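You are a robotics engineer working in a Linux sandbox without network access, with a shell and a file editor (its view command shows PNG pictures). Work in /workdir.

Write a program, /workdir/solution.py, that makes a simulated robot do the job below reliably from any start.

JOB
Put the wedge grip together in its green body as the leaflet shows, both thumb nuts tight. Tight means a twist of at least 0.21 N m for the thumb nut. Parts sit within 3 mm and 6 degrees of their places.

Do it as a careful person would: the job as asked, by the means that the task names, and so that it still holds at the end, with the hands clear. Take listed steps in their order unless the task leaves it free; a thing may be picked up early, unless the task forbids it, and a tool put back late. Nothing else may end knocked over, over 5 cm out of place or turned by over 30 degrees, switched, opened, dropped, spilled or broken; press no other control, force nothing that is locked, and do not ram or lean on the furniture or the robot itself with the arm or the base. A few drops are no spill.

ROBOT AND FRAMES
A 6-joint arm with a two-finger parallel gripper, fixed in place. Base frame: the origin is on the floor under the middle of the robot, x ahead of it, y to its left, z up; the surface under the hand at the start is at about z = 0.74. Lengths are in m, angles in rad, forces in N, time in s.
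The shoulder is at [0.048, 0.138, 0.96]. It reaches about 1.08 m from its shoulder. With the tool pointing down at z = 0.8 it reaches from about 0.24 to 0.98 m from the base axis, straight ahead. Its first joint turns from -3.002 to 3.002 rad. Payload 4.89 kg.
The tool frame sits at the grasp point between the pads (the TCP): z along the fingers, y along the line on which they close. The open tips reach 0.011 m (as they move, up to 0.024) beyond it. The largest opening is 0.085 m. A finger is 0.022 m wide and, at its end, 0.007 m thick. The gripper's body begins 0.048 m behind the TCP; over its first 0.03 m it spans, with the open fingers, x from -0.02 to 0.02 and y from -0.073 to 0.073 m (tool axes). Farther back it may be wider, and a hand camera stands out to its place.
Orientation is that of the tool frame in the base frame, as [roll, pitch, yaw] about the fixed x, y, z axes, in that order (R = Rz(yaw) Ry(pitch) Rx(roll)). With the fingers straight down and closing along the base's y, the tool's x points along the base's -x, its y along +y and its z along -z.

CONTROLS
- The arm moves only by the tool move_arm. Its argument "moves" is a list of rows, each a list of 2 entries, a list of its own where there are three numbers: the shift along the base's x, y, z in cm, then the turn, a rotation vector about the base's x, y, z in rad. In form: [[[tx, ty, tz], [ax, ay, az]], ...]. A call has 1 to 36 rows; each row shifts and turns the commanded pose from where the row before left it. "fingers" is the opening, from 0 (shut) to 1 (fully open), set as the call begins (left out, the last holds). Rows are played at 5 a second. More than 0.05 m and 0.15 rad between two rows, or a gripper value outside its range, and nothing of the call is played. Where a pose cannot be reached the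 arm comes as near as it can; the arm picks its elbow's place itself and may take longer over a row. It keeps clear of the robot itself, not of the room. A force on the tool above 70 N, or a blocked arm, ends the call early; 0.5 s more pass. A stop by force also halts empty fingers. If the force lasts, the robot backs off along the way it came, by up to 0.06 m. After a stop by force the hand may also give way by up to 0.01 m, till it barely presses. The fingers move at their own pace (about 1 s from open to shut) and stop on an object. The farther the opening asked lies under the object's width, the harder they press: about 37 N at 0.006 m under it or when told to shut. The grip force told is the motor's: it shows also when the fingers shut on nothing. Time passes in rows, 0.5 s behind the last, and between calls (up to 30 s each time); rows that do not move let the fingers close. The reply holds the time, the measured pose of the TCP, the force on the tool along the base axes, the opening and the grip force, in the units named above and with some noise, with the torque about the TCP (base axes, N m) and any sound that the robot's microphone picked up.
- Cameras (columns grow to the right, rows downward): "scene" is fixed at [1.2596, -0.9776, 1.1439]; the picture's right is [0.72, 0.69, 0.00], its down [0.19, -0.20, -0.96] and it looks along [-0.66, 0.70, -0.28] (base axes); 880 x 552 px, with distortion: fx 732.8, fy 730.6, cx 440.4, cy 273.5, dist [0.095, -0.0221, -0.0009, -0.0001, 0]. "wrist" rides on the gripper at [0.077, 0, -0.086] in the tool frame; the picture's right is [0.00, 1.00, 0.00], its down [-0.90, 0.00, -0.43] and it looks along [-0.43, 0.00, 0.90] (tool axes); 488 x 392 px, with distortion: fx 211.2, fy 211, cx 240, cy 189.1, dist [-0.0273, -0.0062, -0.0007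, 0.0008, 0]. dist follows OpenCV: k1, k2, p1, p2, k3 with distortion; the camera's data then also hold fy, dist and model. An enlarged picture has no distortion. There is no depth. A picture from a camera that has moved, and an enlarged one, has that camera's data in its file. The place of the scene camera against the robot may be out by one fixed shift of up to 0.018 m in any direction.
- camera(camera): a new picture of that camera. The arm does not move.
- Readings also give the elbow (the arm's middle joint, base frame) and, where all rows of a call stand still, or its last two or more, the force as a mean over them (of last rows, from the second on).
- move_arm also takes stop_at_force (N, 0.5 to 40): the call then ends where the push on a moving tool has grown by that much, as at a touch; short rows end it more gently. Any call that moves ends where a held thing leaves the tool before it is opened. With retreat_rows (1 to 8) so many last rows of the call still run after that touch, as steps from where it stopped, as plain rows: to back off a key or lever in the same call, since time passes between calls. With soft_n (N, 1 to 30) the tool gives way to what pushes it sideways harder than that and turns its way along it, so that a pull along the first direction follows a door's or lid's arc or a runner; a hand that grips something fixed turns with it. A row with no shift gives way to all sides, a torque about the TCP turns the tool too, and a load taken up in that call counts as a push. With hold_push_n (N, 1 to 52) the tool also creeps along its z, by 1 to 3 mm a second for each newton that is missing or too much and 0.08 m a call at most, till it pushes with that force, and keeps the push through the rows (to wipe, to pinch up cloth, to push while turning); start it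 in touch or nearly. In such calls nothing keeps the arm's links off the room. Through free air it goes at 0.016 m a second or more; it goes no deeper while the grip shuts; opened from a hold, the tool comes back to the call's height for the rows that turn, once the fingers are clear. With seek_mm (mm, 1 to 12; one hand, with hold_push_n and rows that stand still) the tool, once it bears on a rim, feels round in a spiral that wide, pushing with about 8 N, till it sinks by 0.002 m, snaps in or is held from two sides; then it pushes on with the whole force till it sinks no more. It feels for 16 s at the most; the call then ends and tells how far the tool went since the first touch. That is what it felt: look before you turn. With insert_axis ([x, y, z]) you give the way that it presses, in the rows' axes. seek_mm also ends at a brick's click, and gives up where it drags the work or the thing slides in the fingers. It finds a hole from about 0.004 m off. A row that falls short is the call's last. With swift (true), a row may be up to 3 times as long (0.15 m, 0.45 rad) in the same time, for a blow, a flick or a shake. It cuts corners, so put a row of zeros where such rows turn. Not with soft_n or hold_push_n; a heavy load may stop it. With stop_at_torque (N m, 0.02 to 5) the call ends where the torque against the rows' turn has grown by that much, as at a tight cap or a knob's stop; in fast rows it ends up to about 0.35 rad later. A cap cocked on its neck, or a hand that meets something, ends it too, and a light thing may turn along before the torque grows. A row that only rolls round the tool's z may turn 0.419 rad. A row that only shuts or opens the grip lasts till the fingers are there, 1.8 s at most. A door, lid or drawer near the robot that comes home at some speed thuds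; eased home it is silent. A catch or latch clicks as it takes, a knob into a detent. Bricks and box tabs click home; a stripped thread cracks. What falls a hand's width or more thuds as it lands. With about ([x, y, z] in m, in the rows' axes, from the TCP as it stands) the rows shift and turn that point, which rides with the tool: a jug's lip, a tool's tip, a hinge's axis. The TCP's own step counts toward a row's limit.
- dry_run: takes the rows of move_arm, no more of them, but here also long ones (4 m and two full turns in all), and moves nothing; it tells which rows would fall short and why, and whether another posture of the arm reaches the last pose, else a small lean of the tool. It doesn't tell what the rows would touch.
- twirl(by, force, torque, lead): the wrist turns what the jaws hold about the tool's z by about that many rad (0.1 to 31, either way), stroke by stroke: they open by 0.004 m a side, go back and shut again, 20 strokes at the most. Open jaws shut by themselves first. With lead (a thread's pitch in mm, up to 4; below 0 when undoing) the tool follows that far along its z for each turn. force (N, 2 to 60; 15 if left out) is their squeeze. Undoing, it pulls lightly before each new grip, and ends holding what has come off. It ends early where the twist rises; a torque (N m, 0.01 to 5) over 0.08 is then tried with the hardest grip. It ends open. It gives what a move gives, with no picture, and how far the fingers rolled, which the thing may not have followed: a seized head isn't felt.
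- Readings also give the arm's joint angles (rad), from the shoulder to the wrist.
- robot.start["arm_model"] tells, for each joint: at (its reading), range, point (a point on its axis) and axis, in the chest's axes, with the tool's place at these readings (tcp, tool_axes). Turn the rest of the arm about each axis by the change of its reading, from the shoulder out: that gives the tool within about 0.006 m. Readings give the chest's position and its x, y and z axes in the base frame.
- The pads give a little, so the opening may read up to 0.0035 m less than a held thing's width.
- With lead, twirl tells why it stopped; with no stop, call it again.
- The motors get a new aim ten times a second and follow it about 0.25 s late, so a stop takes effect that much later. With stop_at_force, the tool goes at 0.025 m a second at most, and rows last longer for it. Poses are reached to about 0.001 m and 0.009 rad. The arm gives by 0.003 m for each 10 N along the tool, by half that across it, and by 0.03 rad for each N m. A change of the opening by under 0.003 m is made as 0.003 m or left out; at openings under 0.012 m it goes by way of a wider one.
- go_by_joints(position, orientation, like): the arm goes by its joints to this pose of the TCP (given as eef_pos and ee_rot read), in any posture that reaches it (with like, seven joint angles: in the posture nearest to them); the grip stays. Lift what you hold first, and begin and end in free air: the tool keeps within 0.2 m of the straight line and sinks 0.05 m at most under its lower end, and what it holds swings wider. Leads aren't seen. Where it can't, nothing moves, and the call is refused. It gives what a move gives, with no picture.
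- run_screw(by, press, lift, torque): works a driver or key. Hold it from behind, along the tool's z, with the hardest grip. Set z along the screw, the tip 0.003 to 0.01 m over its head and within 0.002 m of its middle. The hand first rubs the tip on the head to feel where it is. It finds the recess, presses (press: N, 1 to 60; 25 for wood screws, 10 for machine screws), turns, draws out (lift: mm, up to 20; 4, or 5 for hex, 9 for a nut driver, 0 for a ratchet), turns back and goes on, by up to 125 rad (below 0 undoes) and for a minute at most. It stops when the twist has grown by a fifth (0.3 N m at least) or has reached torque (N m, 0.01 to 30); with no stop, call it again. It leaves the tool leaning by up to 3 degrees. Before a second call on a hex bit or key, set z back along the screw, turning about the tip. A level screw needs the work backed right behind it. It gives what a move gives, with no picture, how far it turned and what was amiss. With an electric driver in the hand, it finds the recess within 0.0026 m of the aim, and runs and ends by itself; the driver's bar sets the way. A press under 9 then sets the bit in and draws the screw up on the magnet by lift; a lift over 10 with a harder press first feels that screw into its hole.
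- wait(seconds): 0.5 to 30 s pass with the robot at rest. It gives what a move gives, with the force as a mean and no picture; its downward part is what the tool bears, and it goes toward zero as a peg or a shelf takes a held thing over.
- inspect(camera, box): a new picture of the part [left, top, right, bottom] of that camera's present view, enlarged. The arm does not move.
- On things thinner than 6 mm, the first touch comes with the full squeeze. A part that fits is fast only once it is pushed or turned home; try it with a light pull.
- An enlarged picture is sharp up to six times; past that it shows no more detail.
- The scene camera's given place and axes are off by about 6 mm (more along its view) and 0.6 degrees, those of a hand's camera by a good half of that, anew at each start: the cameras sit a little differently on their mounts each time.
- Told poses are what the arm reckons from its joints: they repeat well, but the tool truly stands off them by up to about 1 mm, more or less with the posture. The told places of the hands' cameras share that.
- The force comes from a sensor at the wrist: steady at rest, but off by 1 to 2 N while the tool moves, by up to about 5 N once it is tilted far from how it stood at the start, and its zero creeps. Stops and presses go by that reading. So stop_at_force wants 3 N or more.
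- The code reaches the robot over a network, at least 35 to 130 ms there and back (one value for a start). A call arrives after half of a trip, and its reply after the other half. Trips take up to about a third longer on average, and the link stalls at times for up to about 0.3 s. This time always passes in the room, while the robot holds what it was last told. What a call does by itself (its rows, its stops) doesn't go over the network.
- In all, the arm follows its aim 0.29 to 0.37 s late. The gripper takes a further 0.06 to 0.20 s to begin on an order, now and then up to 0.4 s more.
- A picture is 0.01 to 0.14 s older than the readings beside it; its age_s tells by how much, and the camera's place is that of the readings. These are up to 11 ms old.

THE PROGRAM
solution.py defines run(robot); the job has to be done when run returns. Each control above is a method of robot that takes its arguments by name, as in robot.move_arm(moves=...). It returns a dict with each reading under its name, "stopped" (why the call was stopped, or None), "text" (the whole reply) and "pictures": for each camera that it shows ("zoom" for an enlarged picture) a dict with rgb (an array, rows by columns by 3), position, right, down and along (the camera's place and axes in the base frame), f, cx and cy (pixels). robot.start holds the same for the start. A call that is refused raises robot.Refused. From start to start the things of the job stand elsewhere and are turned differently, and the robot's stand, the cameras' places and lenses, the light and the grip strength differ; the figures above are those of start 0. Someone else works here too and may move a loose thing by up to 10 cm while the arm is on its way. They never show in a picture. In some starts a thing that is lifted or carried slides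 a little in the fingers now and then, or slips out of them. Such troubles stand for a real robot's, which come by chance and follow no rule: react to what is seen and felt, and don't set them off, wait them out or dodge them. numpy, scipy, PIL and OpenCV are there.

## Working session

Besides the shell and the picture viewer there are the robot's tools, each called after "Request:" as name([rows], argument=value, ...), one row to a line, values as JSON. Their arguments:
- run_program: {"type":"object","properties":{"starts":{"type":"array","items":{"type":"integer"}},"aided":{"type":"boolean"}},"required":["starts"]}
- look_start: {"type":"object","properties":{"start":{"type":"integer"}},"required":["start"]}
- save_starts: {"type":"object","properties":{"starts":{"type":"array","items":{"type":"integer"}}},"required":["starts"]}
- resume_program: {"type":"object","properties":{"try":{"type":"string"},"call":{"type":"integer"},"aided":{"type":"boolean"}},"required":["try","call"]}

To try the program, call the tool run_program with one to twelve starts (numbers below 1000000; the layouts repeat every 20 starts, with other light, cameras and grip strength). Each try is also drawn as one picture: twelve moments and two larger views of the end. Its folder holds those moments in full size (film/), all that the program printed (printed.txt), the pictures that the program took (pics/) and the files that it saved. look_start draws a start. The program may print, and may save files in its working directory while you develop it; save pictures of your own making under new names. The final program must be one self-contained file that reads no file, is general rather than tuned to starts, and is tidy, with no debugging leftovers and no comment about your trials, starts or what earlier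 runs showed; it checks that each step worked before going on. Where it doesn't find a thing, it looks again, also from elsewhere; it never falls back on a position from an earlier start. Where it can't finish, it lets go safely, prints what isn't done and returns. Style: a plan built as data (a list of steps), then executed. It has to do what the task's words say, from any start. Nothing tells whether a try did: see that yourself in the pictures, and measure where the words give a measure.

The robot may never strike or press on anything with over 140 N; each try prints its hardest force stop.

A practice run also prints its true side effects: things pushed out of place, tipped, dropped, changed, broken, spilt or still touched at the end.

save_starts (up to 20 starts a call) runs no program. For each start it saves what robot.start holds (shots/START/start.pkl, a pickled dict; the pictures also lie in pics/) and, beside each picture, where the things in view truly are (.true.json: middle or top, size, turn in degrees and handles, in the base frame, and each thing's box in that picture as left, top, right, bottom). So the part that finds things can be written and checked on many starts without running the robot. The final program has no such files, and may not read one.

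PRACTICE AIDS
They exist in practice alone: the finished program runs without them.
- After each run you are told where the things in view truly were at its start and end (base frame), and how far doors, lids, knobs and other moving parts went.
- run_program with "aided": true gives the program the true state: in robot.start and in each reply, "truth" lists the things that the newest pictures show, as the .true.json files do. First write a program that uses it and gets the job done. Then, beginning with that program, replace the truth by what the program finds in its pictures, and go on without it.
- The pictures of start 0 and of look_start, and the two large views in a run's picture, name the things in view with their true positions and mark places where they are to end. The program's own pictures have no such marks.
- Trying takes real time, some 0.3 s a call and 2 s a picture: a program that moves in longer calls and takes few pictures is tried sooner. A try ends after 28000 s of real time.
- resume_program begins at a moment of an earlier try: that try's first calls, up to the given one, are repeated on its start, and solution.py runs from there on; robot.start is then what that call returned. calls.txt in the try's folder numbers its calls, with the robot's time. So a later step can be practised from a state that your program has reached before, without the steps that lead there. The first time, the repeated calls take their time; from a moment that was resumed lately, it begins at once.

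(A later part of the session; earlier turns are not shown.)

```bash
cd /workdir; cat src/00* 2>/dev/null; cat src/10_geom.py src/20_models.py src/25_kinds.py
```

```text
import collections
import functools
import itertools

import cv2
import numpy as np
from scipy.spatial import ConvexHull
from scipy.spatial.transform import Rotation

MM = 0.001
EX, EY, EZ = np.eye(3)


# ---------------------------------------------------------------- poses

def rot(vector):
    return Rotation.from_rotvec(vector).as_matrix()


def rotvec(R):
    return Rotation.from_matrix(R).as_rotvec()


def pose(p=(0, 0, 0), R=None):
    T = np.eye(4)
    T[:3, 3] = p
    if R is not None:
        T[:3, :3] = R
    return T


def inv(T):
    return pose(-T[:3, :3].T @ T[:3, 3], T[:3, :3].T)


def apply(T, points):
    return np.asarray(points) @ T[:3, :3].T + T[:3, 3]


def shifted(T, shift):
    return pose(T[:3, 3] + shift, T[:3, :3])


def turned(T, vector, about):
    R = rot(vector)
    return pose(about + R @ (T[:3, 3] - about), R @ T[:3, :3])


def unit(v):
    return v / np.maximum(np.linalg.norm(v, axis=-1, keepdims=True), 1e-12)


def cross(a, b):
    return np.array([a[1] * b[2] - a[2] * b[1], a[2] * b[0] - a[0] * b[2], a[0] * b[1] - a[1] * b[0]])


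def angle_between(A, B):
    return float(np.arccos(np.clip((np.trace(A[:3, :3].T @ B[:3, :3]) - 1) / 2, -1, 1)))


def distance(A, B):
    return float(np.linalg.norm(A[:3, 3] - B[:3, 3]))


# ---------------------------------------------------------------- solids

class Hull:
    """A convex solid: its corners, and its faces as normals and offsets."""

    def __init__(self, corners, planes=None):
        self.corners = np.asarray(corners, float)
        if planes is None:
            planes = ConvexHull(self.corners).equations
            planes = planes[np.unique(planes.round(6), axis=0, return_index=True)[1]]
        self.planes = planes
        self.middle = (self.corners.min(0) + self.corners.max(0)) / 2
        self.radius = np.linalg.norm(self.corners - self.middle, axis=1).max()
        self.is_box = len(planes) == 6 and abs(np.abs(planes[:, :3] @ planes[:, :3].T).sum() - 12) < 1e-3

    def at(self, T):
        normals = self.planes[:, :3] @ T[:3, :3].T
        return Hull(apply(T, self.corners), np.c_[normals, self.planes[:, 3] - normals @ T[:3, 3]])

    def gap(self, points):
        """How far the points are outside (exact for a box, else a lower bound); negative inside."""
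        beyond = points @ self.planes[:, :3].T + self.planes[:, 3]
        most = beyond.max(-1)
        if self.is_box:
            return np.where(most > 0, np.linalg.norm(np.maximum(beyond, 0), axis=-1), most)
        return most

    def in_way(self, middle, radius, eye):
        """Whether the solid might stand between a ball and the eye."""
        way = eye - middle
        off = self.middle - middle
        share = min(max(off @ way / (way @ way), 0), 1)
        off = off - way * share
        if off @ off > (1.1 * self.radius + 1.1 * radius * (1 - share)) ** 2:
            return False
        normals, offsets = self.planes[:, :3], self.planes[:, 3]
        return not np.any((normals @ middle + offsets > radius) & (normals @ eye + offsets > 0))

    def hides(self, points, eye):
        """Whether the solid stands between each point and the eye."""
        start = points @ self.planes[:, :3].T + self.planes[:, 3]
        slope = self.planes[:, :3] @ eye + self.planes[:, 3] - start
        cross = -start / np.where(np.abs(slope) < 1e-12, 1e-12, slope)
        enter = np.where(slope < -1e-12, cross, 0).max(1)
        leave = np.where(slope >= -1e-12, cross, 1).min(1)
        return np.maximum(enter, 0) < np.minimum(leave, 1)

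    def edges(self):
        """Each edge as its two ends and the normals of the two faces that meet in it."""
        touch = np.abs(self.corners @ self.planes[:, :3].T + self.planes[:, 3]) < 1e-6
        shared = touch.T.astype(int) @ touch
        for i, j in zip(*np.nonzero(np.triu(shared, 1) == 2)):
            a, b = self.corners[touch[:, i] & touch[:, j]]
            yield a, b, self.planes[i, :3], self.planes[j, :3]


def rectangle(x0, x1, y0, y1):
    return np.array([(x0, y0), (x1, y0), (x1, y1), (x0, y1)], float)


def circle(x, y, r, n=32):
    a = (np.arange(n) + 0.5) * 2 * np.pi / n
    return np.c_[x + r * np.cos(a), y + r * np.sin(a)]


def outward(outline):
    """The outward normal of each side of an outline."""
    side = np.roll(outline, -1, 0) - outline
    area = np.sum(outline[:, 0] * side[:, 1] - outline[:, 1] * side[:, 0])
    return unit(np.c_[side[:, 1], -side[:, 0]]) * np.sign(area)


def prism(outline, z0, z1, top=0.0, foot=0.0):
    """An upright convex prism, in mm, with a chamfer round its top and its foot."""
    outline = np.asarray(outline, float)
    n = outward(outline)
    before = np.roll(n, 1, 0)
    mitre = (n + before) / (1 + np.sum(n * before, 1, keepdims=True))
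    rings = {(z0, foot), (z0 + foot, 0), (z1 - top, 0), (z1, top)}
    return Hull(np.vstack([np.c_[outline - c * mitre, np.full(len(outline), z)] for z, c in sorted(rings)]) * MM)


def box(x0, x1, y0, y1, z0, z1, top=0.0, foot=0.0):
    return prism(rectangle(x0, x1, y0, y1), z0, z1, top, foot)


def outline_edges(outline, z0, z1, hole=False):
    """The edges of an upright prism of any outline, or the rims of a hole; in mm."""
    outline = np.asarray(outline, float)
    n = np.c_[outward(outline), np.zeros(len(outline))] * (-1 if hole else 1)
    for i, (a, b) in enumerate(zip(outline, np.roll(outline, -1, 0))):
        for z, face in ((z0, -EZ), (z1, EZ)):
            yield np.r_[a, z] * MM, np.r_[b, z] * MM, face, face if hole else n[i]
        if not hole:
            yield np.r_[a, z0] * MM, np.r_[a, z1] * MM, n[i - 1], n[i]


class Shape:
    """A rigid thing: convex pieces, and points along the edges that a camera may see."""

    def __init__(self, hulls, edges=None, holes=(), step=1.2 * MM):
        self.hulls, self.step = hulls, step
        self.corners = np.vstack([h.corners for h in hulls])
        self.middle = (self.corners.min(0) + self.corners.max(0)) / 2
        self.radius = np.linalg.norm(self.corners - self.middle, axis=1).max()
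        edges = [e for h in hulls for e in h.edges()] if edges is None else list(edges)
        rows = []
        for a, b, n1, n2 in edges + list(holes):
            count = max(1, int(np.linalg.norm(b - a) / step))
            for share in (np.arange(count) + 0.5) / count:
                rows.append(np.r_[a + share * (b - a), unit(b - a), n1, n2])
        rows = np.random.default_rng(0).permutation(rows)
        lifted = rows[:, :3] + 0.1 * MM * unit(rows[:, 6:9] + rows[:, 9:12])
        open_air = np.min([h.gap(lifted) for h in hulls], 0) > 0.01 * MM
        rows, self.lifted = rows[open_air], lifted[open_air]
        self.points, self.tangents, self.n1, self.n2 = (rows[:, i:i + 3] for i in (0, 3, 6, 9))
        bend = np.sum(self.n1 * self.n2, 1)
        self.smooth = (bend > 0.8) & (bend < 0.99999)
        cells = np.floor(np.vstack([self.corners, self.points]) / (3.5 * step))
        self.frame = np.vstack([self.corners, self.points])[np.unique(cells, axis=0, return_index=True)[1]]

    def at(self, T):
        return [h.at(T) for h in self.hulls]

    def visible(self, T, eye, screens=(), most=None):
        """The edge points that an eye sees, and which of them lie on the outline."""
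        local = apply(inv(T), eye)
        ray = unit(local - self.points)
        a, b = np.sum(ray * self.n1, 1), np.sum(ray * self.n2, 1)
        rim = a * b < 0
        index = np.nonzero((np.maximum(a, b) > 0.0) & (rim | ~self.smooth))[0][:most]
        for hull in self.hulls:
            index = index[~hull.hides(self.lifted[index], local)]
        middle = apply(T, self.middle)
        for hull in screens:
            if hull.in_way(middle, self.radius, eye):
                index = index[~hull.hides(apply(T, self.lifted[index]), eye)]
        return index, rim[index]


# ---------------------------------------------------------------- the things of the job, in mm
# The body's frame: on the table under its middle, x along it, y toward its back wall, z up.

FLOOR, SLIDE, WALL, BOSS, STUD = 16, 20, 40, 51, 69
AXIS_Y, PIN_X, STUD_X = -10.55, 32, 78
BOARD, SOCKETS = 8, [(-60, 90), (0, 90)]


def body_shape():
    hulls = [box(-100, 100, -55.5, 55.5, 2, FLOOR, 1, 1),
             box(-100, 100, 41.5, 55.5, FLOOR, WALL, 2),
             box(-15.6, 15.6, -55.5, 19.1, FLOOR, SLIDE, 1.2)]
    for side in np.array([(1, 1), (-1, 1)]):
        hulls += [prism(side * [(34.9, -55.5), (100, -55.5), (100, 41.5), (59.8, 41.5)], FLOOR, WALL, 2),
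                  prism(side * rectangle(64, 96, AXIS_Y - 20, AXIS_Y + 20), WALL, BOSS, 1),
                  prism(side * circle(STUD_X, AXIS_Y, 4, 16), BOSS, STUD, 1)]
    return Shape(hulls)


def carrier_shape():
    rim = [(-15.9, -30), (6.4, -30), (21.5, 30), (-15.9, 30), (-15.9, 8.2), (-9.5, 11.9), (-9.5, -11.9), (-15.9, -8.2)]
    pieces = [[(-9.5, -30), rim[1], rim[2], (-9.5, 30)],
              [rim[3], rim[4], rim[5], (-9.5, 30)],
              [rim[6], rim[7], rim[0], (-9.5, -30)]]
    return Shape([prism(piece, -17, 17) for piece in pieces], outline_edges(rim, -17, 17),
                 outline_edges(circle(0, 0, 5.4), -17, 17, hole=True), step=0.8 * MM)


def jaw_shape():
    tongue = [(-2, -6.3), (6.4, -11.45), (6.4, 11.45), (-2, 6.3)]
    return Shape([box(-9.2, 0, -20, 20, -19.5, 19.5, 1, 1), prism(tongue, -19.5, 19.5, 1.2, 1.2)], step=0.8 * MM)


def plate_shape():
    holes = [edge for x, r in ((0, 6), (STUD_X - PIN_X, 4.65))
             for edge in outline_edges(circle(x, 0, r), -2.5, 2.5, hole=True)]
    return Shape([box(-8, 62, -22, 22, -2.5, 2.5)], holes=holes, step=0.8 * MM)


def nut_shape():
    return Shape([prism(circle(0, 0, 15, 12), -1.5, 10.5), prism(circle(0, 0, 9, 12), -10.5, -1.5)],
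                 holes=outline_edges(circle(0, 0, 4.3), -10.5, 10.5, hole=True), step=0.6 * MM)


def leaflet_shape():
    sheet = box(-210, 210, 0, 3, 0, 299).at(pose((0, -0.0963, 0.0053), rot(-np.radians(30) * EX)))
    return Shape([sheet, box(-210, 210, -96, 96, 0, 4)], sheet.edges(), step=3 * MM)


def pin_board_shape():
    rails = [box(x - 4, x + 4, -109, 20, BOARD, BOARD + 10) for x in (-71, -29)]
    sockets = [prism(circle(x, y, 13, 16), BOARD, BOARD + 20) for x, y in SOCKETS]
    return Shape([box(-95, 95, -120, 120, 0, BOARD)] + rails + sockets, step=2 * MM)


BODY, LEAFLET, PIN_BOARD = body_shape(), leaflet_shape(), pin_board_shape()
JAW_BOARD = Shape([box(-95, 95, -125, 125, 0, BOARD)], step=1.5 * MM)
TUB = Shape([box(-105, 105, -145, 145, 0, 80)], step=3 * MM)
RACK = box(-75, -25, -109, 20, 0, BOARD + 10)
WASHING = Shape([prism(rectangle(-105, 105, -145, 145), 80, 155, 40)], step=4 * MM)

OPEN = 0.0853


def tip(width):
    """How far the finger tips reach beyond the TCP at this opening."""
    return np.sqrt(0.0575 ** 2 - (0.037 - (OPEN - width) / 2) ** 2) - 0.0332


Grasp = collections.namedtuple("Grasp", "pose width cost")


def grasps(point, ahead, across, width, cost=0.0):
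    """The two grasps, in a part's frame, with the middle of the finger tips at a point; in mm."""
    return [Grasp(pose(np.array(point) * MM - tip(width * MM) * ahead, np.c_[cross(y, ahead), y, ahead]), width * MM, cost)
            for y in (across, -across)]


class Kind:
    """A kind of loose part.

    turns, flip: so many turns about z, and a half turn about this axis, leave it the same;
    ups: the directions that may point up while it rests, of which the first few are usual;
    tint: its colour, by brightness and by red and blue against green, all beside the table's;
    holds: the grasps with which it can be seated;
    pinches: other ways to take it, as the line of closing and the box between two faces, in mm.
    """

    def __init__(self, name, count, shape, turns, flip, ups, usual, tint, holds, pinches):
        self.name, self.count, self.shape, self.ups, self.usual = name, count, shape, ups, usual
        self.tint, self.holds, self.pinches = tint, holds, pinches
        self.spins, self.twist, self.rides = max(turns // 2, 1), 0.03, 0.0
        self.same = [rot(2 * np.pi * k / turns * EZ) for k in range(turns)]
        if flip is not None:
            self.same += [R @ rot(np.pi * flip) for R in self.same]

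    def resting(self, R, spot):
        """The pose, turned by R, with the middle over a spot and the lowest corner at its height."""
        middle = R @ self.shape.middle
        return pose(spot - [middle[0], middle[1], (self.shape.corners @ R[2]).min()], R)

    def levelled(self, R):
        """The nearest turn to R with which the part rests on a face."""
        up = max((R @ S @ up for S in self.same for up in self.ups), key=lambda up: up[2])
        return Rotation.align_vectors([EZ], [up])[0].as_matrix() @ R

    def lies(self, up):
        """The turns about the vertical that look different with this side up."""
        R = Rotation.align_vectors([EZ], [up])[0].as_matrix()
        span = 2 * np.pi / sum(np.allclose(S @ up, up) for S in self.same)
        return [rot(yaw * EZ) @ R for yaw in np.linspace(0, span, int(span * self.shape.radius / 0.009) + 1, endpoint=False)]

    def likest(self, T, other):
        """Of the poses that look the same as T, the one nearest to the other."""
        return min((T @ pose(R=S) for S in self.same), key=lambda same: angle_between(same, other))

    def regrasps(self, goal):
        """Each direction that may point up, and how many regrasps it takes from there till the goal does."""
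        ups = np.unique(np.round([S @ up for S in self.same for up in self.ups], 6), axis=0)
        level = np.abs(ups @ np.transpose([S @ across for S in self.same for across, _ in self.pinches])) < 0.26
        linked = (level @ level.T) & (ups @ ups.T > -0.3)
        counts = np.where(np.max([ups @ S @ goal for S in self.same], 0) > 0.99, 0, 9)
        for _ in range(3):
            counts = np.minimum(counts, np.where(linked, counts + 1, 9).min(1))
        return ups, counts

    def pinch_grasps(self):
        """Grasps from all round each pinch, the dearer the less the pads cover and the more off its middle."""
        found = []
        for across, bounds in self.pinches:
            bounds = np.reshape(bounds, (3, 2))
            middle, width = bounds.mean(1), np.ptp(bounds, axis=1) @ across
            face = np.array(list(itertools.product(*([m] if a else np.arange(b[0] + 0.5, b[1])
                                                     for m, a, b in zip(middle, across, bounds)))))
            for angle, depth, aside in itertools.product(np.arange(24) * np.pi / 12, range(-14, 15, 2), (0, -5, 5, -10, 10)):
                ahead = rot(angle * across) @ np.roll(across, 1)
                side = cross(across, ahead)
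                point = middle + depth * ahead + aside * side
                behind = (point - face) @ ahead
                under = face[(behind > 0) & (behind < 36) & (np.abs((face - point) @ side) < 11)]
                if len(under) >= 45 and behind.max() < 45:
                    found += grasps(point, ahead, across, width, 80 / len(under) + np.linalg.norm(under.mean(0) - middle) / 30)
        return found


def carrier_holds():
    """Across the wedge with one pad flat on it, clear of the groove's mouth; from either face."""
    normal = unit(np.array([60, -15.1, 0]))
    edge = np.array([-15.9, 11.5, 0])
    width = (np.array([6.4, -30, 0]) - edge) @ normal
    middle = edge + width / 2 * normal - 11 * cross(EZ, normal)
    return [g for up in (EZ, -EZ) for g in grasps(middle + 8.5 * up, -up, normal, width)]


def grey_tint(light, red, blue):
    return (np.abs(red - 0.04) < 0.14) & (np.abs(blue) < 0.17) & (light > 0.55)


PUSHER = Kind("pusher block", 1, Shape([box(-53, 53, -10.5, 10.5, -17, 17, 1, 1)], step=MM), 2, EX, [EZ, EY, EX], 2,
              lambda light, red, blue: (red > 0.3) & (blue > -0.7),
              [g for x in (0, -12, 12) for g in grasps((x, 0, 8.5), -EZ, EY, 21, abs(x) / 20)],
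              [(EY, (-20, 20, -10.5, 10.5, -17, 17)), (EZ, (-20, 20, -10.5, 10.5, -17, 17))])
CARRIER = Kind("jaw carrier", 2, carrier_shape(), 1, None, [EZ, -EZ, EX, unit(np.array([-60, 15.1, 0])), -EY, EY], 2,
               grey_tint, carrier_holds(),
               [(EY, (-15.9, 6.4, -30, 30, -17, 17)), (EZ, (-9.5, 12, -15, 25, -17, 17))])
JAW = Kind("toothed jaw", 2, jaw_shape(), 1, EX, [EZ, EX, -EX, EY], 3,
           lambda light, red, blue: (np.abs(red - 0.04) < 0.2) & (np.abs(blue - 0.04) < 0.2) & (light < 0.7),
           [g for x in (-4.6, -0.6, -8.6) for g in grasps((x, 0, 11.8), -EZ, EY, 40, abs(x + 4.6) / 20)]
           + grasps((-1.4, 0, 11.8), -EZ, EX, 15.6, 0.3),
           [(EY, (-9.2, 0, -20, 20, -19.5, 19.5)), (EZ, (-9.2, 6.4, -12, 12, -19.5, 19.5)),
            (EX, (-9.2, 6.4, -11, 11, -19.5, 19.5))])
PIN = Kind("guide pin", 2, Shape([prism(circle(0, 0, 5, 24), -25, 25, 1.15, 1.15)], step=0.6 * MM), 24, EX, [EZ, EX], 1,
           grey_tint, grasps((4, 0, 11), -EZ, EY, 10), [(EY, (-4, 4, -5, 5, -25, 25))])
PLATE = Kind("keeper plate", 2, plate_shape(), 1, EX, [EZ], 1,
             lambda light, red, blue: (red < -0.1) & (blue > 0.12),
             [g for x in (27, 17, 37) for g in grasps((x, 0, -1.7), -EZ, EY, 44, abs(x - 27) / 20)],
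             [(EY, (-8, 62, -22, 22, -2.5, 2.5)), (EX, (-8, 62, -22, 22, -2.5, 2.5)), (EZ, (-8, 62, -22, 22, -2.5, 2.5))])
NUT = Kind("thumb nut", 2, nut_shape(), 12, None, [EZ, -EZ, EX], 1,
           lambda light, red, blue: (blue < -0.6) | (light > 1.7) & (red < 0.1),
           grasps((0, 0, -1.5), -EZ, EY, 29),
           [(EY, (-6, 6, -14.5, 14.5, -1.5, 10.5)), (EZ, (-7, 7, -7, 7, -10.5, 10.5))])
KINDS = [PLATE, NUT, PIN, PUSHER, JAW, CARRIER]
CARRIER.twist, NUT.twist, NUT.rides = 0.2, 0.1, 0.009
```

```bash
cd /workdir; cat src/30_vision.py src/40_arm.py src/45_eyes.py
```

```text
# ---------------------------------------------------------------- pictures

BINS, REACHES = 8, (1, 2, 3, 4, 6, 8, 11, 16, 24)


def has_tint(colours, tint, grey):
    r, g, b = np.moveaxis((colours + np.float32(3)) / np.float32(grey), -1, 0)
    return tint(g, np.log(r / g), np.log(b / g))


class View:
    """One picture without distortion, its camera's place, and the hand that stands in it."""

    def __init__(self, picture, mount, hand=()):
        self.rgb, self.f = picture["rgb"], float(picture["f"])
        self.centre = np.array([picture["cx"], picture["cy"]], float)
        self.whole = "dist" in picture
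        if self.whole:
            straight = np.array([[self.f, 0, picture["cx"]], [0, self.f, picture["cy"]], [0, 0, 1]])
            lens = straight.copy()
            lens[1, 1] = picture["fy"]
            maps = cv2.initUndistortRectifyMap(lens, np.array(picture["dist"], float), None, straight,
                                               self.rgb.shape[1::-1], cv2.CV_32FC1)
            self.rgb = cv2.remap(self.rgb, *maps, cv2.INTER_CUBIC, borderMode=cv2.BORDER_REPLICATE)
        u, _, vt = np.linalg.svd(np.c_[picture["right"], picture["down"], picture["along"]])
        self.told = pose(picture["position"], u @ vt)
        self.mount, self.hand = mount, list(hand)
        self.size = np.array(self.rgb.shape[1::-1])
        self.tone = cv2.GaussianBlur(16 * np.sqrt(self.rgb.astype(np.float32) + 8), (0, 0), 0.7)
        self.responses = {}

    @property
    def T(self):
        return self.told @ self.mount

    @property
    def eye(self):
        return self.T[:3, 3]

    def local(self, points):
        return apply(inv(self.T), points)

    def project(self, points):
        q = self.local(points)
        return q[..., :2] / np.maximum(q[..., 2:], 0.01) * self.f + self.centre

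    def on_level(self, pixels, z):
        """Where the rays through these pixels meet the height z."""
        q = (np.asarray(pixels, float) - self.centre) / self.f
        ray = np.concatenate([q, np.ones_like(q[..., :1])], -1) @ self.T[:3, :3].T
        return self.eye + ray * (z - self.eye[2]) / np.minimum(ray[..., 2:], -0.02)

    def scale(self, point):
        """Pixels to the metre at that point."""
        return self.f / max(self.local(point)[2], 0.01)

    def inside(self, pixels, border=1):
        return np.all((pixels >= border) & (pixels < self.size - 1 - border), -1)

    def sees(self, points, screens=(), border=1):
        """Which points lie in the picture with nothing before them."""
        seen = self.inside(self.project(points), border)
        middle = points.mean(0)
        radius = np.linalg.norm(points - middle, axis=1).max()
        for hull in self.hand + list(screens):
            if hull.in_way(middle, radius, self.eye):
                seen[seen] = ~hull.hides(points[seen], self.eye)
        return seen

    def sample(self, image, points):
        pixels = np.clip(self.project(points).round(), 0, self.size - 1).astype(int)
        return image[..., pixels[:, 1], pixels[:, 0]]

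    def tinted(self, tint, grey):
        """Which pixels have that colour."""
        return has_tint(cv2.blur(self.rgb, (3, 3)), tint, grey).astype(np.float32)

    def share(self, tint, grey, points):
        """The share of these points that show that colour."""
        return has_tint(self.sample(np.moveaxis(cv2.blur(self.rgb, (3, 3)), 2, 0), points).T, tint, grey).mean()

    def edges(self):
        """For each direction, how strong an edge runs through each pixel, from 0 to 100."""
        tone = cv2.GaussianBlur(self.tone, (0, 0), 0.6)
        gx, gy = (cv2.Sobel(tone, cv2.CV_32F, *d, scale=1 / 8) for d in ((1, 0), (0, 1)))
        xx, xy, yy = (cv2.GaussianBlur(np.sum(a, 2), (0, 0), 0.8) for a in (gx * gx, gx * gy, gy * gy))
        sharp = np.hypot(xx - yy, 2 * xy)
        strength, direction = 100 * sharp / (sharp + 16), np.arctan2(2 * xy, xx - yy)
        return [np.uint8(strength * np.maximum(np.cos(direction - 2 * np.pi * b / BINS), 0) ** 2) for b in range(BINS)]

    def response(self, reach):
        """For each direction, by how much edges within so many pixels run that way rather than across it."""
        reach = min(REACHES, key=lambda r: abs(r - reach))
        if reach not in self.responses:
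            disc = cv2.getStructuringElement(cv2.MORPH_ELLIPSE, (2 * reach + 1,) * 2)
            maps = np.array([cv2.blur(cv2.dilate(edges, disc), (reach // 2 * 2 + 1,) * 2) for edges in self.edges], np.int8)
            self.responses = dict(list(self.responses.items())[-2:])
            self.responses[reach] = maps - np.roll(maps, BINS // 2, 0) // 2
        return self.responses[reach]

    def trace(self, shape, T, screens=(), most=None):
        """The visible edge points of a shape: in the room, in the picture, and their normals there."""
        index, rim = shape.visible(T, self.eye, screens, most)
        points = apply(T, shape.points[index])
        pixels = self.project(points)
        along = unit(self.project(points + 1e-4 * shape.tangents[index] @ T[:3, :3].T) - pixels)
        return points, pixels, np.c_[-along[:, 1], along[:, 0]], rim

    def nearest_edges(self, pixels, normals, spread):
        """Along each normal, the offset to the likeliest edge, and its strength."""
        steps = np.arange(-np.ceil(2 * spread + 2), np.ceil(2 * spread + 2) + 0.1, 0.5)
        along = np.c_[normals[:, 1], -normals[:, 0]]
        line = pixels[:, None] + steps[:, None] * normals[:, None]
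        profile = sum(cv2.remap(self.tone, (line + k * along[:, None]).astype(np.float32), None, cv2.INTER_CUBIC,
                                borderMode=cv2.BORDER_REPLICATE) for k in (-1.5, 0, 1.5)) / 3
        slope = np.linalg.norm(profile[:, 2:] - profile[:, :-2], axis=2)
        before, here, after, steps = slope[:, :-2], slope[:, 1:-1], slope[:, 2:], steps[2:-2]
        merit = (here >= after) * (here > before) * np.sqrt(np.maximum(here - 2, 0)) * np.exp(-0.5 * (steps / spread) ** 2)
        best = np.arange(len(pixels)), merit.argmax(1)
        bend = np.minimum(before[best] - 2 * here[best] + after[best], -1e-6)
        offset = steps[best[1]] + np.clip(0.25 * (before[best] - after[best]) / bend, -0.5, 0.5)
        return offset, np.clip((here[best] - 2) / 6, 0, 1) * (merit[best] > 0)


def sweep(shape, views, poses, shifts, slack, screens=()):
    """How well edges bear out each pose at each shift, give or take the slack: a table of scores."""
    scores, middle = [], apply(poses[0], shape.middle)
    before = [[h for h in view.hand + list(screens) if h.in_way(middle, 1.2 * shape.radius, view.eye)] for view in views]
    for T in poses:
        total, count = np.zeros(len(shifts)), np.zeros(len(shifts))
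        for view, hulls in zip(views, before):
            points, _, normals, _ = view.trace(shape, T, hulls, most=200)
            bins = np.round(np.arctan2(normals[:, 1], normals[:, 0]) * BINS / np.pi).astype(int) % BINS
            q = view.local(points).astype(np.float32) + (shifts @ view.T[:3, :3]).astype(np.float32)[:, None]
            zoom = view.f / np.maximum(q[..., 2], 0.01)
            u, v = ((q[..., k] * zoom + (view.centre[k] + 0.5)).astype(int) for k in (0, 1))
            seen = (u > 0) & (v > 0) & (u < view.size[0]) & (v < view.size[1])
            response = view.response(slack * view.scale(apply(T, shape.middle)))
            total += np.sum(response[bins, v * seen, u * seen] * seen, 1, int) / 100
            count += seen.sum(1)
        scores.append(total / (count + 25))
    return np.array(scores)


def grid(radius, step):
    line = np.arange(-int(radius / step), int(radius / step) + 1) * step
    points = np.array([(x, y, 0) for x in line for y in line])
    return points[np.linalg.norm(points, axis=1) <= radius]


def best_guesses(shape, views, poses, shifts, slack, count, screens=()):
    """The best scoring poses of a sweep that differ from each other."""
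    scores = sweep(shape, views, poses, shifts, slack, screens)
    guesses = []
    for i in np.argsort(-scores.max(1)):
        T = shifted(poses[i], shifts[scores[i].argmax()])
        if all(angle_between(T, other) > 0.2 or distance(T, other) > 4 * slack for other in guesses):
            guesses.append(T)
        if len(guesses) == count:
            break
    return guesses


def fit(shape, views, T, spreads, give, screens=(), axes=np.eye(3), mount=None):
    """Pulls a shape's edges onto those in the views.

    spreads: how far to look for an edge, round by round; give: how freely the pose may shift and
    turn along the axes. With a mount, the camera's mount is corrected along with the pose.
    """
    start, n = T, 6 if mount is None else 12
    frame = np.kron(np.eye(4), axes)
    stiffness = (frame / np.square(np.r_[give, [5 * MM] * 3, [0.01] * 3]) @ frame.T)[:n, :n]
    for spread in spreads:
        middle = apply(T, shape.middle)
        rows, misses, weights, widths = [], [], [], []
        for view in views:
            points, pixels, normals, _ = view.trace(shape, T, view.hand + list(screens), most=2500)
            keep = view.inside(pixels, 3)
            if keep.sum() < 5:
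                continue
            points, pixels, normals = points[keep], pixels[keep], normals[keep]
            width = max(spread * view.scale(middle), 1.0)
            offset, strength = view.nearest_edges(pixels, normals, width)
            q = view.local(points)
            pull = np.c_[normals, -np.sum(normals * q[:, :2], 1) / q[:, 2]] * view.f / q[:, 2:]
            push = pull @ view.T[:3, :3].T
            rows.append(np.c_[push, np.cross(points - middle, push), -pull, -np.cross(q, pull)])
            misses.append(offset)
            weights.append(strength)
            widths.append(np.full(len(offset), width))
        if not rows:
            break
        J, miss, weight, width = np.vstack(rows)[:, :n], *map(np.concatenate, (misses, weights, widths))
        strayed = np.r_[middle - apply(start, shape.middle), rotvec(T[:3, :3] @ start[:3, :3].T)]
        if mount is not None:
            strayed = np.r_[strayed, mount[:3, 3], rotvec(mount[:3, :3])]
        step = np.zeros(n)
        for softness in (1.5, 1.0, 0.7, 0.5, 0.4, 0.4):
            w = weight / (1 + ((miss - J @ step) / (softness * width)) ** 2) ** 2 / (4 * width ** 2)
            step = np.linalg.solve((J * w[:, None]).T @ J + stiffness, J.T @ (w * miss) - stiffness @ strayed)
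        T = shifted(turned(T, step[3:6], middle), step[:3])
        if mount is not None:
            mount[:] = mount @ pose(step[6:9], rot(step[9:]))
    return T


def support(shape, views, T, screens=(), slack=0.25 * MM):
    """The share of a shape's visible edges that the views bear out, its outline counting most."""
    hits, count = 0.0, 0.0
    for view in views:
        points, pixels, normals, rim = view.trace(shape, T, view.hand + list(screens), most=1500)
        keep = view.inside(pixels, 3)
        if keep.any():
            scale = view.scale(points.mean(0))
            width = max(slack * scale, 0.8)
            offset, strength = view.nearest_edges(pixels[keep], normals[keep], width)
            weight = np.where(rim[keep], 1.0, 0.4) * min(1.5 * shape.step * scale, 1)
            hits += np.sum(weight * np.minimum(2 * strength, 1) / (1 + (offset / width) ** 4))
            count += weight.sum()
    return hits / (count + 15)


def narrowing(start, end=0.25 * MM):
    """Search spreads that shrink from start to end."""
    return list(np.geomspace(start, end, 2 + int(2.2 * np.log(start / end)))) + [end]


def level(shift, turn, lift=1 * MM):
    """The give of a thing that stands flat."""
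    return [shift, shift, lift, 0.002, 0.002, turn]


def loose(shift, turn):
    return [shift] * 3 + [turn] * 3


# ---------------------------------------------------------------- the arm, the hand and the room round them

UPPER, FORE, WRIST, TOOL = 0.425, 0.392, 0.1, 0.242
SHOULDER_SIDE, ELBOW_SIDE, WRIST_SIDE = 0.138, 0.007, 0.134
HOUSING = Hull([(x, y, z) for x, z in circle(0, 0, 0.063, 16) for y in (0, 0.222)]
               + [(x, y, 0.13) for x, y in circle(0, SHOULDER_SIDE, 0.052, 16)])


class Trouble(Exception):
    """A step did not work."""


@functools.lru_cache(None)
def hand_boxes(half_mm):
    """The hand as boxes in the tool's frame (low and high corner), and all their corners."""
    h, t = half_mm, tip(2 * half_mm * MM) / MM
    finger = [(-11, 11, h, h + 7.5, t - 38, t), (-8, 8, h + 7.5, h + 14, t - 38, t - 3),
              (-14, 14, h + 7.5, h + 22, t - 46, t - 26), (-20, 20, h + 3, h + 34, t - 64, t - 38),
              (-20, 20, 20, max(h + 34, 62), -100, t - 64)]
    rest = [(-20, 20, -40, 40, -78, -48), (-44, 44, -44, 44, -145, -72), (-60, -28, -19, 19, -120, -69),
            (40, 100, -23, 23, -125, -77)]
    rows = finger + [(x0, x1, -y1, -y0, z0, z1) for x0, x1, y0, y1, z0, z1 in finger] + rest
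    boxes = np.array(rows, float).reshape(-1, 3, 2) * MM
    return boxes, np.array([corner for b in boxes for corner in itertools.product(*b)])


def hand_hulls(T, width):
    """The parts of the hand that stand in the pictures, a little larger than they are."""
    boxes, _ = hand_boxes(round(width / 2 / MM, 1))
    grown = boxes[:-1] + np.array([-0.6, 0.6]) * MM
    return [Hull(list(itertools.product(*b))).at(T) for b in grown]


class Thing:
    """A shape at a pose, and the berth to give it beyond its faces; a soft one may be brushed at need."""

    def __init__(self, shape, T, berth=0.0, soft=False):
        self.shape, self.berth, self.least = shape, berth, 2 * MM if soft else -np.inf
        self.put(T)

    def put(self, T):
        self.T, self.hulls = pose(T[:3, 3], rot(rotvec(T[:3, :3]))), self.shape.at(T)
        self.middle, self.frame = apply(T, self.shape.middle), apply(T, self.shape.frame)

    def gap(self, points, radii=0.0):
        return max(min((h.gap(points) - radii).min() for h in self.hulls) - self.berth, self.least)


class Arm:
    """Kinematics, clearance and motion."""

    def __init__(self, robot):
        self.robot, model = robot, robot.start["arm_model"]
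        self.foot = np.array(robot.start["chest position"]) + model["point"][0]
        self.ranges = np.delete(model["range"], 2, 0) + [0.06, -0.06]
        self.table = 0.74
        self.read(robot.start)
        self.aim = self.T

    def read(self, reply):
        self.T = pose(reply["eef_pos"], Rotation.from_euler("xyz", reply["ee_rot"]).as_matrix())
        self.width, self.force = reply["gripper_width"], np.array(reply["ft_force"])
        self.reply = reply

    def joints(self, T):
        """The joint angles for a pose with the elbow up; None where it is out of reach."""
        x, z = T[:3, 0], T[:3, 2]
        centre = T[:3, 3] - TOOL * z - self.foot
        if np.hypot(*centre[:2]) < 0.3:
            return None
        q1 = np.arctan2(centre[1], centre[0]) - np.arcsin(WRIST_SIDE / np.hypot(*centre[:2]))
        out, side = np.array([(np.cos(q1), np.sin(q1), 0), (-np.sin(q1), np.cos(q1), 0)])
        link = unit(cross(z, side))
        w = centre - WRIST * link
        bend = ((w @ out) ** 2 + w[2] ** 2 - UPPER ** 2 - FORE ** 2) / (2 * UPPER * FORE)
        if abs(bend) > 0.96 or abs(z @ side) > 0.92:
            return None
        q3 = np.arccos(bend)
        q2 = np.arctan2(w @ out, w[2]) - np.arctan2(FORE * np.sin(q3), UPPER + FORE * bend)
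        q = np.array([q1, q2, q3, q2 + q3 + np.arctan2(link[2], link @ out), np.arccos(z @ side),
                      np.arctan2(cross(x, link) @ z, -link @ x)])
        return q if np.all((q > self.ranges[:, 0]) & (q < self.ranges[:, 1])) else None

    def frame(self, q):
        """At these joint angles: the tool's pose, and balls that fill the links, with their radii."""
        out, side = np.array([(np.cos(q[0]), np.sin(q[0]), 0), (-np.sin(q[0]), np.cos(q[0]), 0)])
        upper, fore, link = (np.sin(a) * out + np.cos(a) * EZ for a in (q[1], q[1] + q[2], q[1] + q[2] - q[3] + np.pi / 2))
        z = np.cos(q[4]) * side + np.sin(q[4]) * cross(side, link)
        x = -np.cos(q[5]) * link - np.sin(q[5]) * cross(z, link)
        shoulder, elbow = self.foot + SHOULDER_SIDE * side, self.foot + ELBOW_SIDE * side + UPPER * upper
        first = elbow + FORE * fore
        second = first + (WRIST_SIDE - ELBOW_SIDE) * side
        centre = second + WRIST * link
        rods = [(shoulder, shoulder + UPPER * upper, 0.0505, 30), (shoulder + 0.41 * upper + 0.014 * side, elbow, 0.076, 7),
                (elbow, first, 0.042, 16), (first - 0.02 * side, second, 0.045, 7),
                (second - 0.02 * link, centre, 0.045, 6), (centre - 0.02 * z, centre + 0.1 * z, 0.045, 6)]
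        balls = np.vstack([a + np.outer(np.arange(n) / (n - 1), b - a) for a, b, _, n in rods])
        return pose(centre + TOOL * z, np.c_[x, cross(z, x), z]), balls, np.concatenate([[r] * n for _, _, r, n in rods])

    def hand_gap(self, T, width, things):
        """The least room between the hand and the table or these things."""
        boxes, corners = hand_boxes(round(width / 2 / MM, 1))
        corners = apply(T, corners)
        gap = corners[:, 2].min() - self.table
        for thing in things:
            if np.linalg.norm(thing.middle - T[:3, 3] + 0.06 * T[:3, 2]) < thing.shape.radius + 0.15:
                local = ((thing.frame - T[:3, 3]) @ T[:3, :3])[:, None]
                beyond = np.maximum(np.maximum(boxes[..., 0] - local, local - boxes[..., 1]), 0)
                apart = np.sqrt(np.sum(beyond * beyond, 2).min()) - thing.berth
                gap = min(gap, max(apart, thing.least), thing.gap(corners))
        return gap

    def arm_gap(self, T, things):
        """The least room between the links and the table or these things; negative if out of reach."""
        q = self.joints(T)
        if q is None:
            return -1.0
        _, balls, radii = self.frame(q)
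        lowest = (balls[:, 2] - radii).min()
        return min([lowest - self.table] + [t.gap(balls, radii) for t in things if t.frame[:, 2].max() > lowest - 0.05])

    def shoulder_gap(self, T, thing):
        """The room between a thing and the shoulder's housing, at this pose or as it swings round to it."""
        q = self.joints(T)
        if thing is None or q is None:
            return np.inf
        return min(HOUSING.gap((thing.frame - self.foot) @ rot((q[0] + before) * EZ) @ rot(lean * EY)).min()
                   for before, lean in ((0, q[1]), (0.2, 0), (0.4, 0)))

    def load_gap(self, load, things):
        """The least room between a carried thing and the table or these things."""
        near = [t for t in things if np.linalg.norm(t.middle - load.middle) < t.shape.radius + load.shape.radius + 0.04]
        return min([load.frame[:, 2].min() - self.table]
                   + [min(t.gap(load.frame), max(load.gap(t.frame) - t.berth, t.least)) for t in near])

    def line(self, A, B, step=0.02):
        """Poses from A straight to B."""
        count = max(1, int(np.ceil(max(distance(A, B) / step, angle_between(A, B) / 0.12))))
        way = rotvec(B[:3, :3] @ A[:3, :3].T)
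        return [pose(A[:3, 3] + s * (B[:3, 3] - A[:3, 3]), rot(s * way) @ A[:3, :3]) for s in np.arange(1, count + 1) / count]

    def arc(self, A, B, lift):
        """Poses from A to B by evenly turning joints, with the upper arm lifted by so much on the way."""
        qa, qb = self.joints(A), self.joints(B)

        def poses(count):
            return [self.frame(qa + s * (qb - qa) + np.sin(np.pi * s) * lift * np.array([0, -1, 0, -1, 0, 0]))[0]
                    for s in np.arange(count + 1) / count]

        if qa is None or qb is None:
            return self.line(A, B, 0.014)
        rough = poses(12)
        longest = max(max(distance(P, Q) / 0.014, angle_between(P, Q) / 0.045) for P, Q in zip(rough, rough[1:]))
        return poses(int(12 * longest) + 1)[1:]

    def follow(self, poses, rest=1, **options):
        """Plays these poses as rows; tells why it was stopped, if it was."""
        rows, before = [], self.aim
        for T in poses:
            rows.append([list((T[:3, 3] - before[:3, 3]) * 100), list(rotvec(T[:3, :3] @ before[:3, :3].T))])
            before = T
        rows += [[[0, 0, 0], [0, 0, 0]]] * rest
        for first in range(0, len(rows), 36):
            self.read(self.robot.move_arm(moves=rows[first:first + 36], **options))
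            if self.reply["stopped"]:
                break
        strayed = distance(self.T, before) > 6 * MM or angle_between(self.T, before) > 0.05
        error = self.T[:3, 3] - before[:3, 3], rotvec(self.T[:3, :3] @ before[:3, :3].T)
        self.aim = self.T if self.reply["stopped"] or strayed else shifted(turned(before, 0.35 * error[1], before[:3, 3]),
                                                                           0.35 * error[0])
        return self.reply["stopped"] or ("fell short" if strayed else None)

    def fingers(self, width):
        if abs(width - self.width) > MM:
            rows = 3 + int(abs(width - self.width) / OPEN * 5)
            self.follow([], rest=rows, fingers=float(np.clip(width / OPEN, 0, 1)))

    def straight(self, T):
        return self.follow(self.line(self.aim, T))

    def route(self, goal, things, width, load=None, floor=0.0):
        """The lowest way to the goal that keeps clear of things, as the legs up, across and down; None if there is none.

        load: the shape that is carried, and its pose in the tool's frame; floor: the least height
        at which the tool goes across, unless the goal is near.
        """
        def room(T):
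            gap = self.hand_gap(T, width, things)
            return gap if load is None else min(gap, self.load_gap(Thing(load[0], T @ load[1]), things))

        def clear(T):
            return self.arm_gap(T, things) > links and \
                room(T) > min([0.012] + [gap - MM + 0.2 * distance(T, end) for end, gap in ends])

        def above(T, z, back):
            """Over T at that height, or back along the tool; drawn in toward the robot as far as the reach calls for."""
            way, inward = T[:3, 2] / min(T[2, 2], -0.5) if back else EZ, unit((self.foot - T[:3, 3]) * [1, 1, 0])
            spots = (shifted(T, max(z - T[2, 3], 0) * (way + slope * inward)) for slope in (0, 0.3, 0.7, 1.5))
            return next((S for S in spots if self.joints(S) is not None), T)

        start = self.aim
        ends = [(start, room(start)), (goal, room(goal))]
        links = min([0.012] + [self.arm_gap(end, things) - 2 * MM for end in (start, goal)])
        near = distance(start, goal) < 0.05 and angle_between(start, goal) < 0.3
        low = max(min(start[2, 3], goal[2, 3]), 0 if near else floor)
        rises, lifts = (0, 0.02, 0.04, 0.06, 0.09, 0.12, 0.16, 0.22, 0.3), (0, 0.1, 0.25, 0.45)
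        for rise, lift, *back in sorted(itertools.product(rises, lifts, (0, 1), (0, 1)), key=np.array([1, 0.6, 0.1, 0.1]).dot):
            first, last = above(start, low + rise, back[0]), above(goal, low + rise, back[1])
            legs = [self.line(start, first, 0.014), self.arc(first, last, lift), self.line(last, goal, 0.014)]
            if all(clear(T) for skip in (5, 1) for leg in legs for T in leg[::skip]):
                return legs
        return None

    def travel(self, legs, stride):
        """Goes along a route, by so many of its poses in each row."""
        return self.follow([T for leg in legs for T in leg[::-stride][::-1]])


# ---------------------------------------------------------------- the cameras

class Eyes:
    """Takes pictures, and keeps what is known of how each camera sits on its mount."""

    def __init__(self, robot, arm):
        self.robot, self.arm, self.lenses = robot, arm, robot.start["pictures"]
        self.mounts = {"wrist": np.eye(4), "scene": np.eye(4)}
        self.scene_true = False
        self.fixed = View(self.lenses["scene"], None).told
        self.holder = inv(arm.T) @ View(self.lenses["wrist"], None).told

    def place(self, camera, T):
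        """Where a camera is while the tool is at T."""
        return (T @ self.holder if camera == "wrist" else self.fixed) @ self.mounts[camera]

    def frame(self, camera, points):
        """The part of the camera's present view that holds these points; None if they are out of it."""
        lens = self.lenses[camera]
        q = apply(inv(self.place(camera, self.arm.T)), points)
        q = np.clip(q[:, :2] / np.maximum(q[:, 2:], 0.01), -1.5, 1.5)
        pixels = q * (1 + lens["dist"][0] * np.sum(q * q, 1, keepdims=True)) * lens["f"] + [lens["cx"], lens["cy"]]
        size = np.array(lens["rgb"].shape[1::-1])
        low, high = np.maximum(pixels.min(0) - 4, 0), np.minimum(pixels.max(0) + 4, size)
        if np.any(high <= low):
            return None
        half = size / 2 * np.clip(np.max((high - low) / size), 1 / 6, 1)
        middle = np.clip((low + high) / 2, half, size - half)
        return [int(round(v)) for v in np.r_[middle - half, middle + half]]

    def take(self, camera, points=None):
        """A picture, enlarged to these points if any are given."""
        part = None if points is None else self.frame(camera, points)
        if part is None:
            picture = self.robot.camera(camera=camera)["pictures"][camera]
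        else:
            picture = self.robot.inspect(camera=camera, box=part)["pictures"]["zoom"]
        return View(picture, self.mounts[camera], hand_hulls(self.arm.T, self.arm.width))

    def station(self, target, away, heading, slant, tilt=0.0):
        """The tool's pose that puts the hand's camera so far from the target.

        The camera stands toward the heading as seen from the tool, and its ray slants that much
        from the tool's axis; a tilt lifts the camera's side of the hand.
        """
        R = rot(heading * EZ) @ rot(np.pi * EX) @ rot(tilt * EY)
        ray = R @ [-np.sin(slant), 0, np.cos(slant)]
        return pose(target - away * ray - R @ self.holder[:3, 3], R)
```

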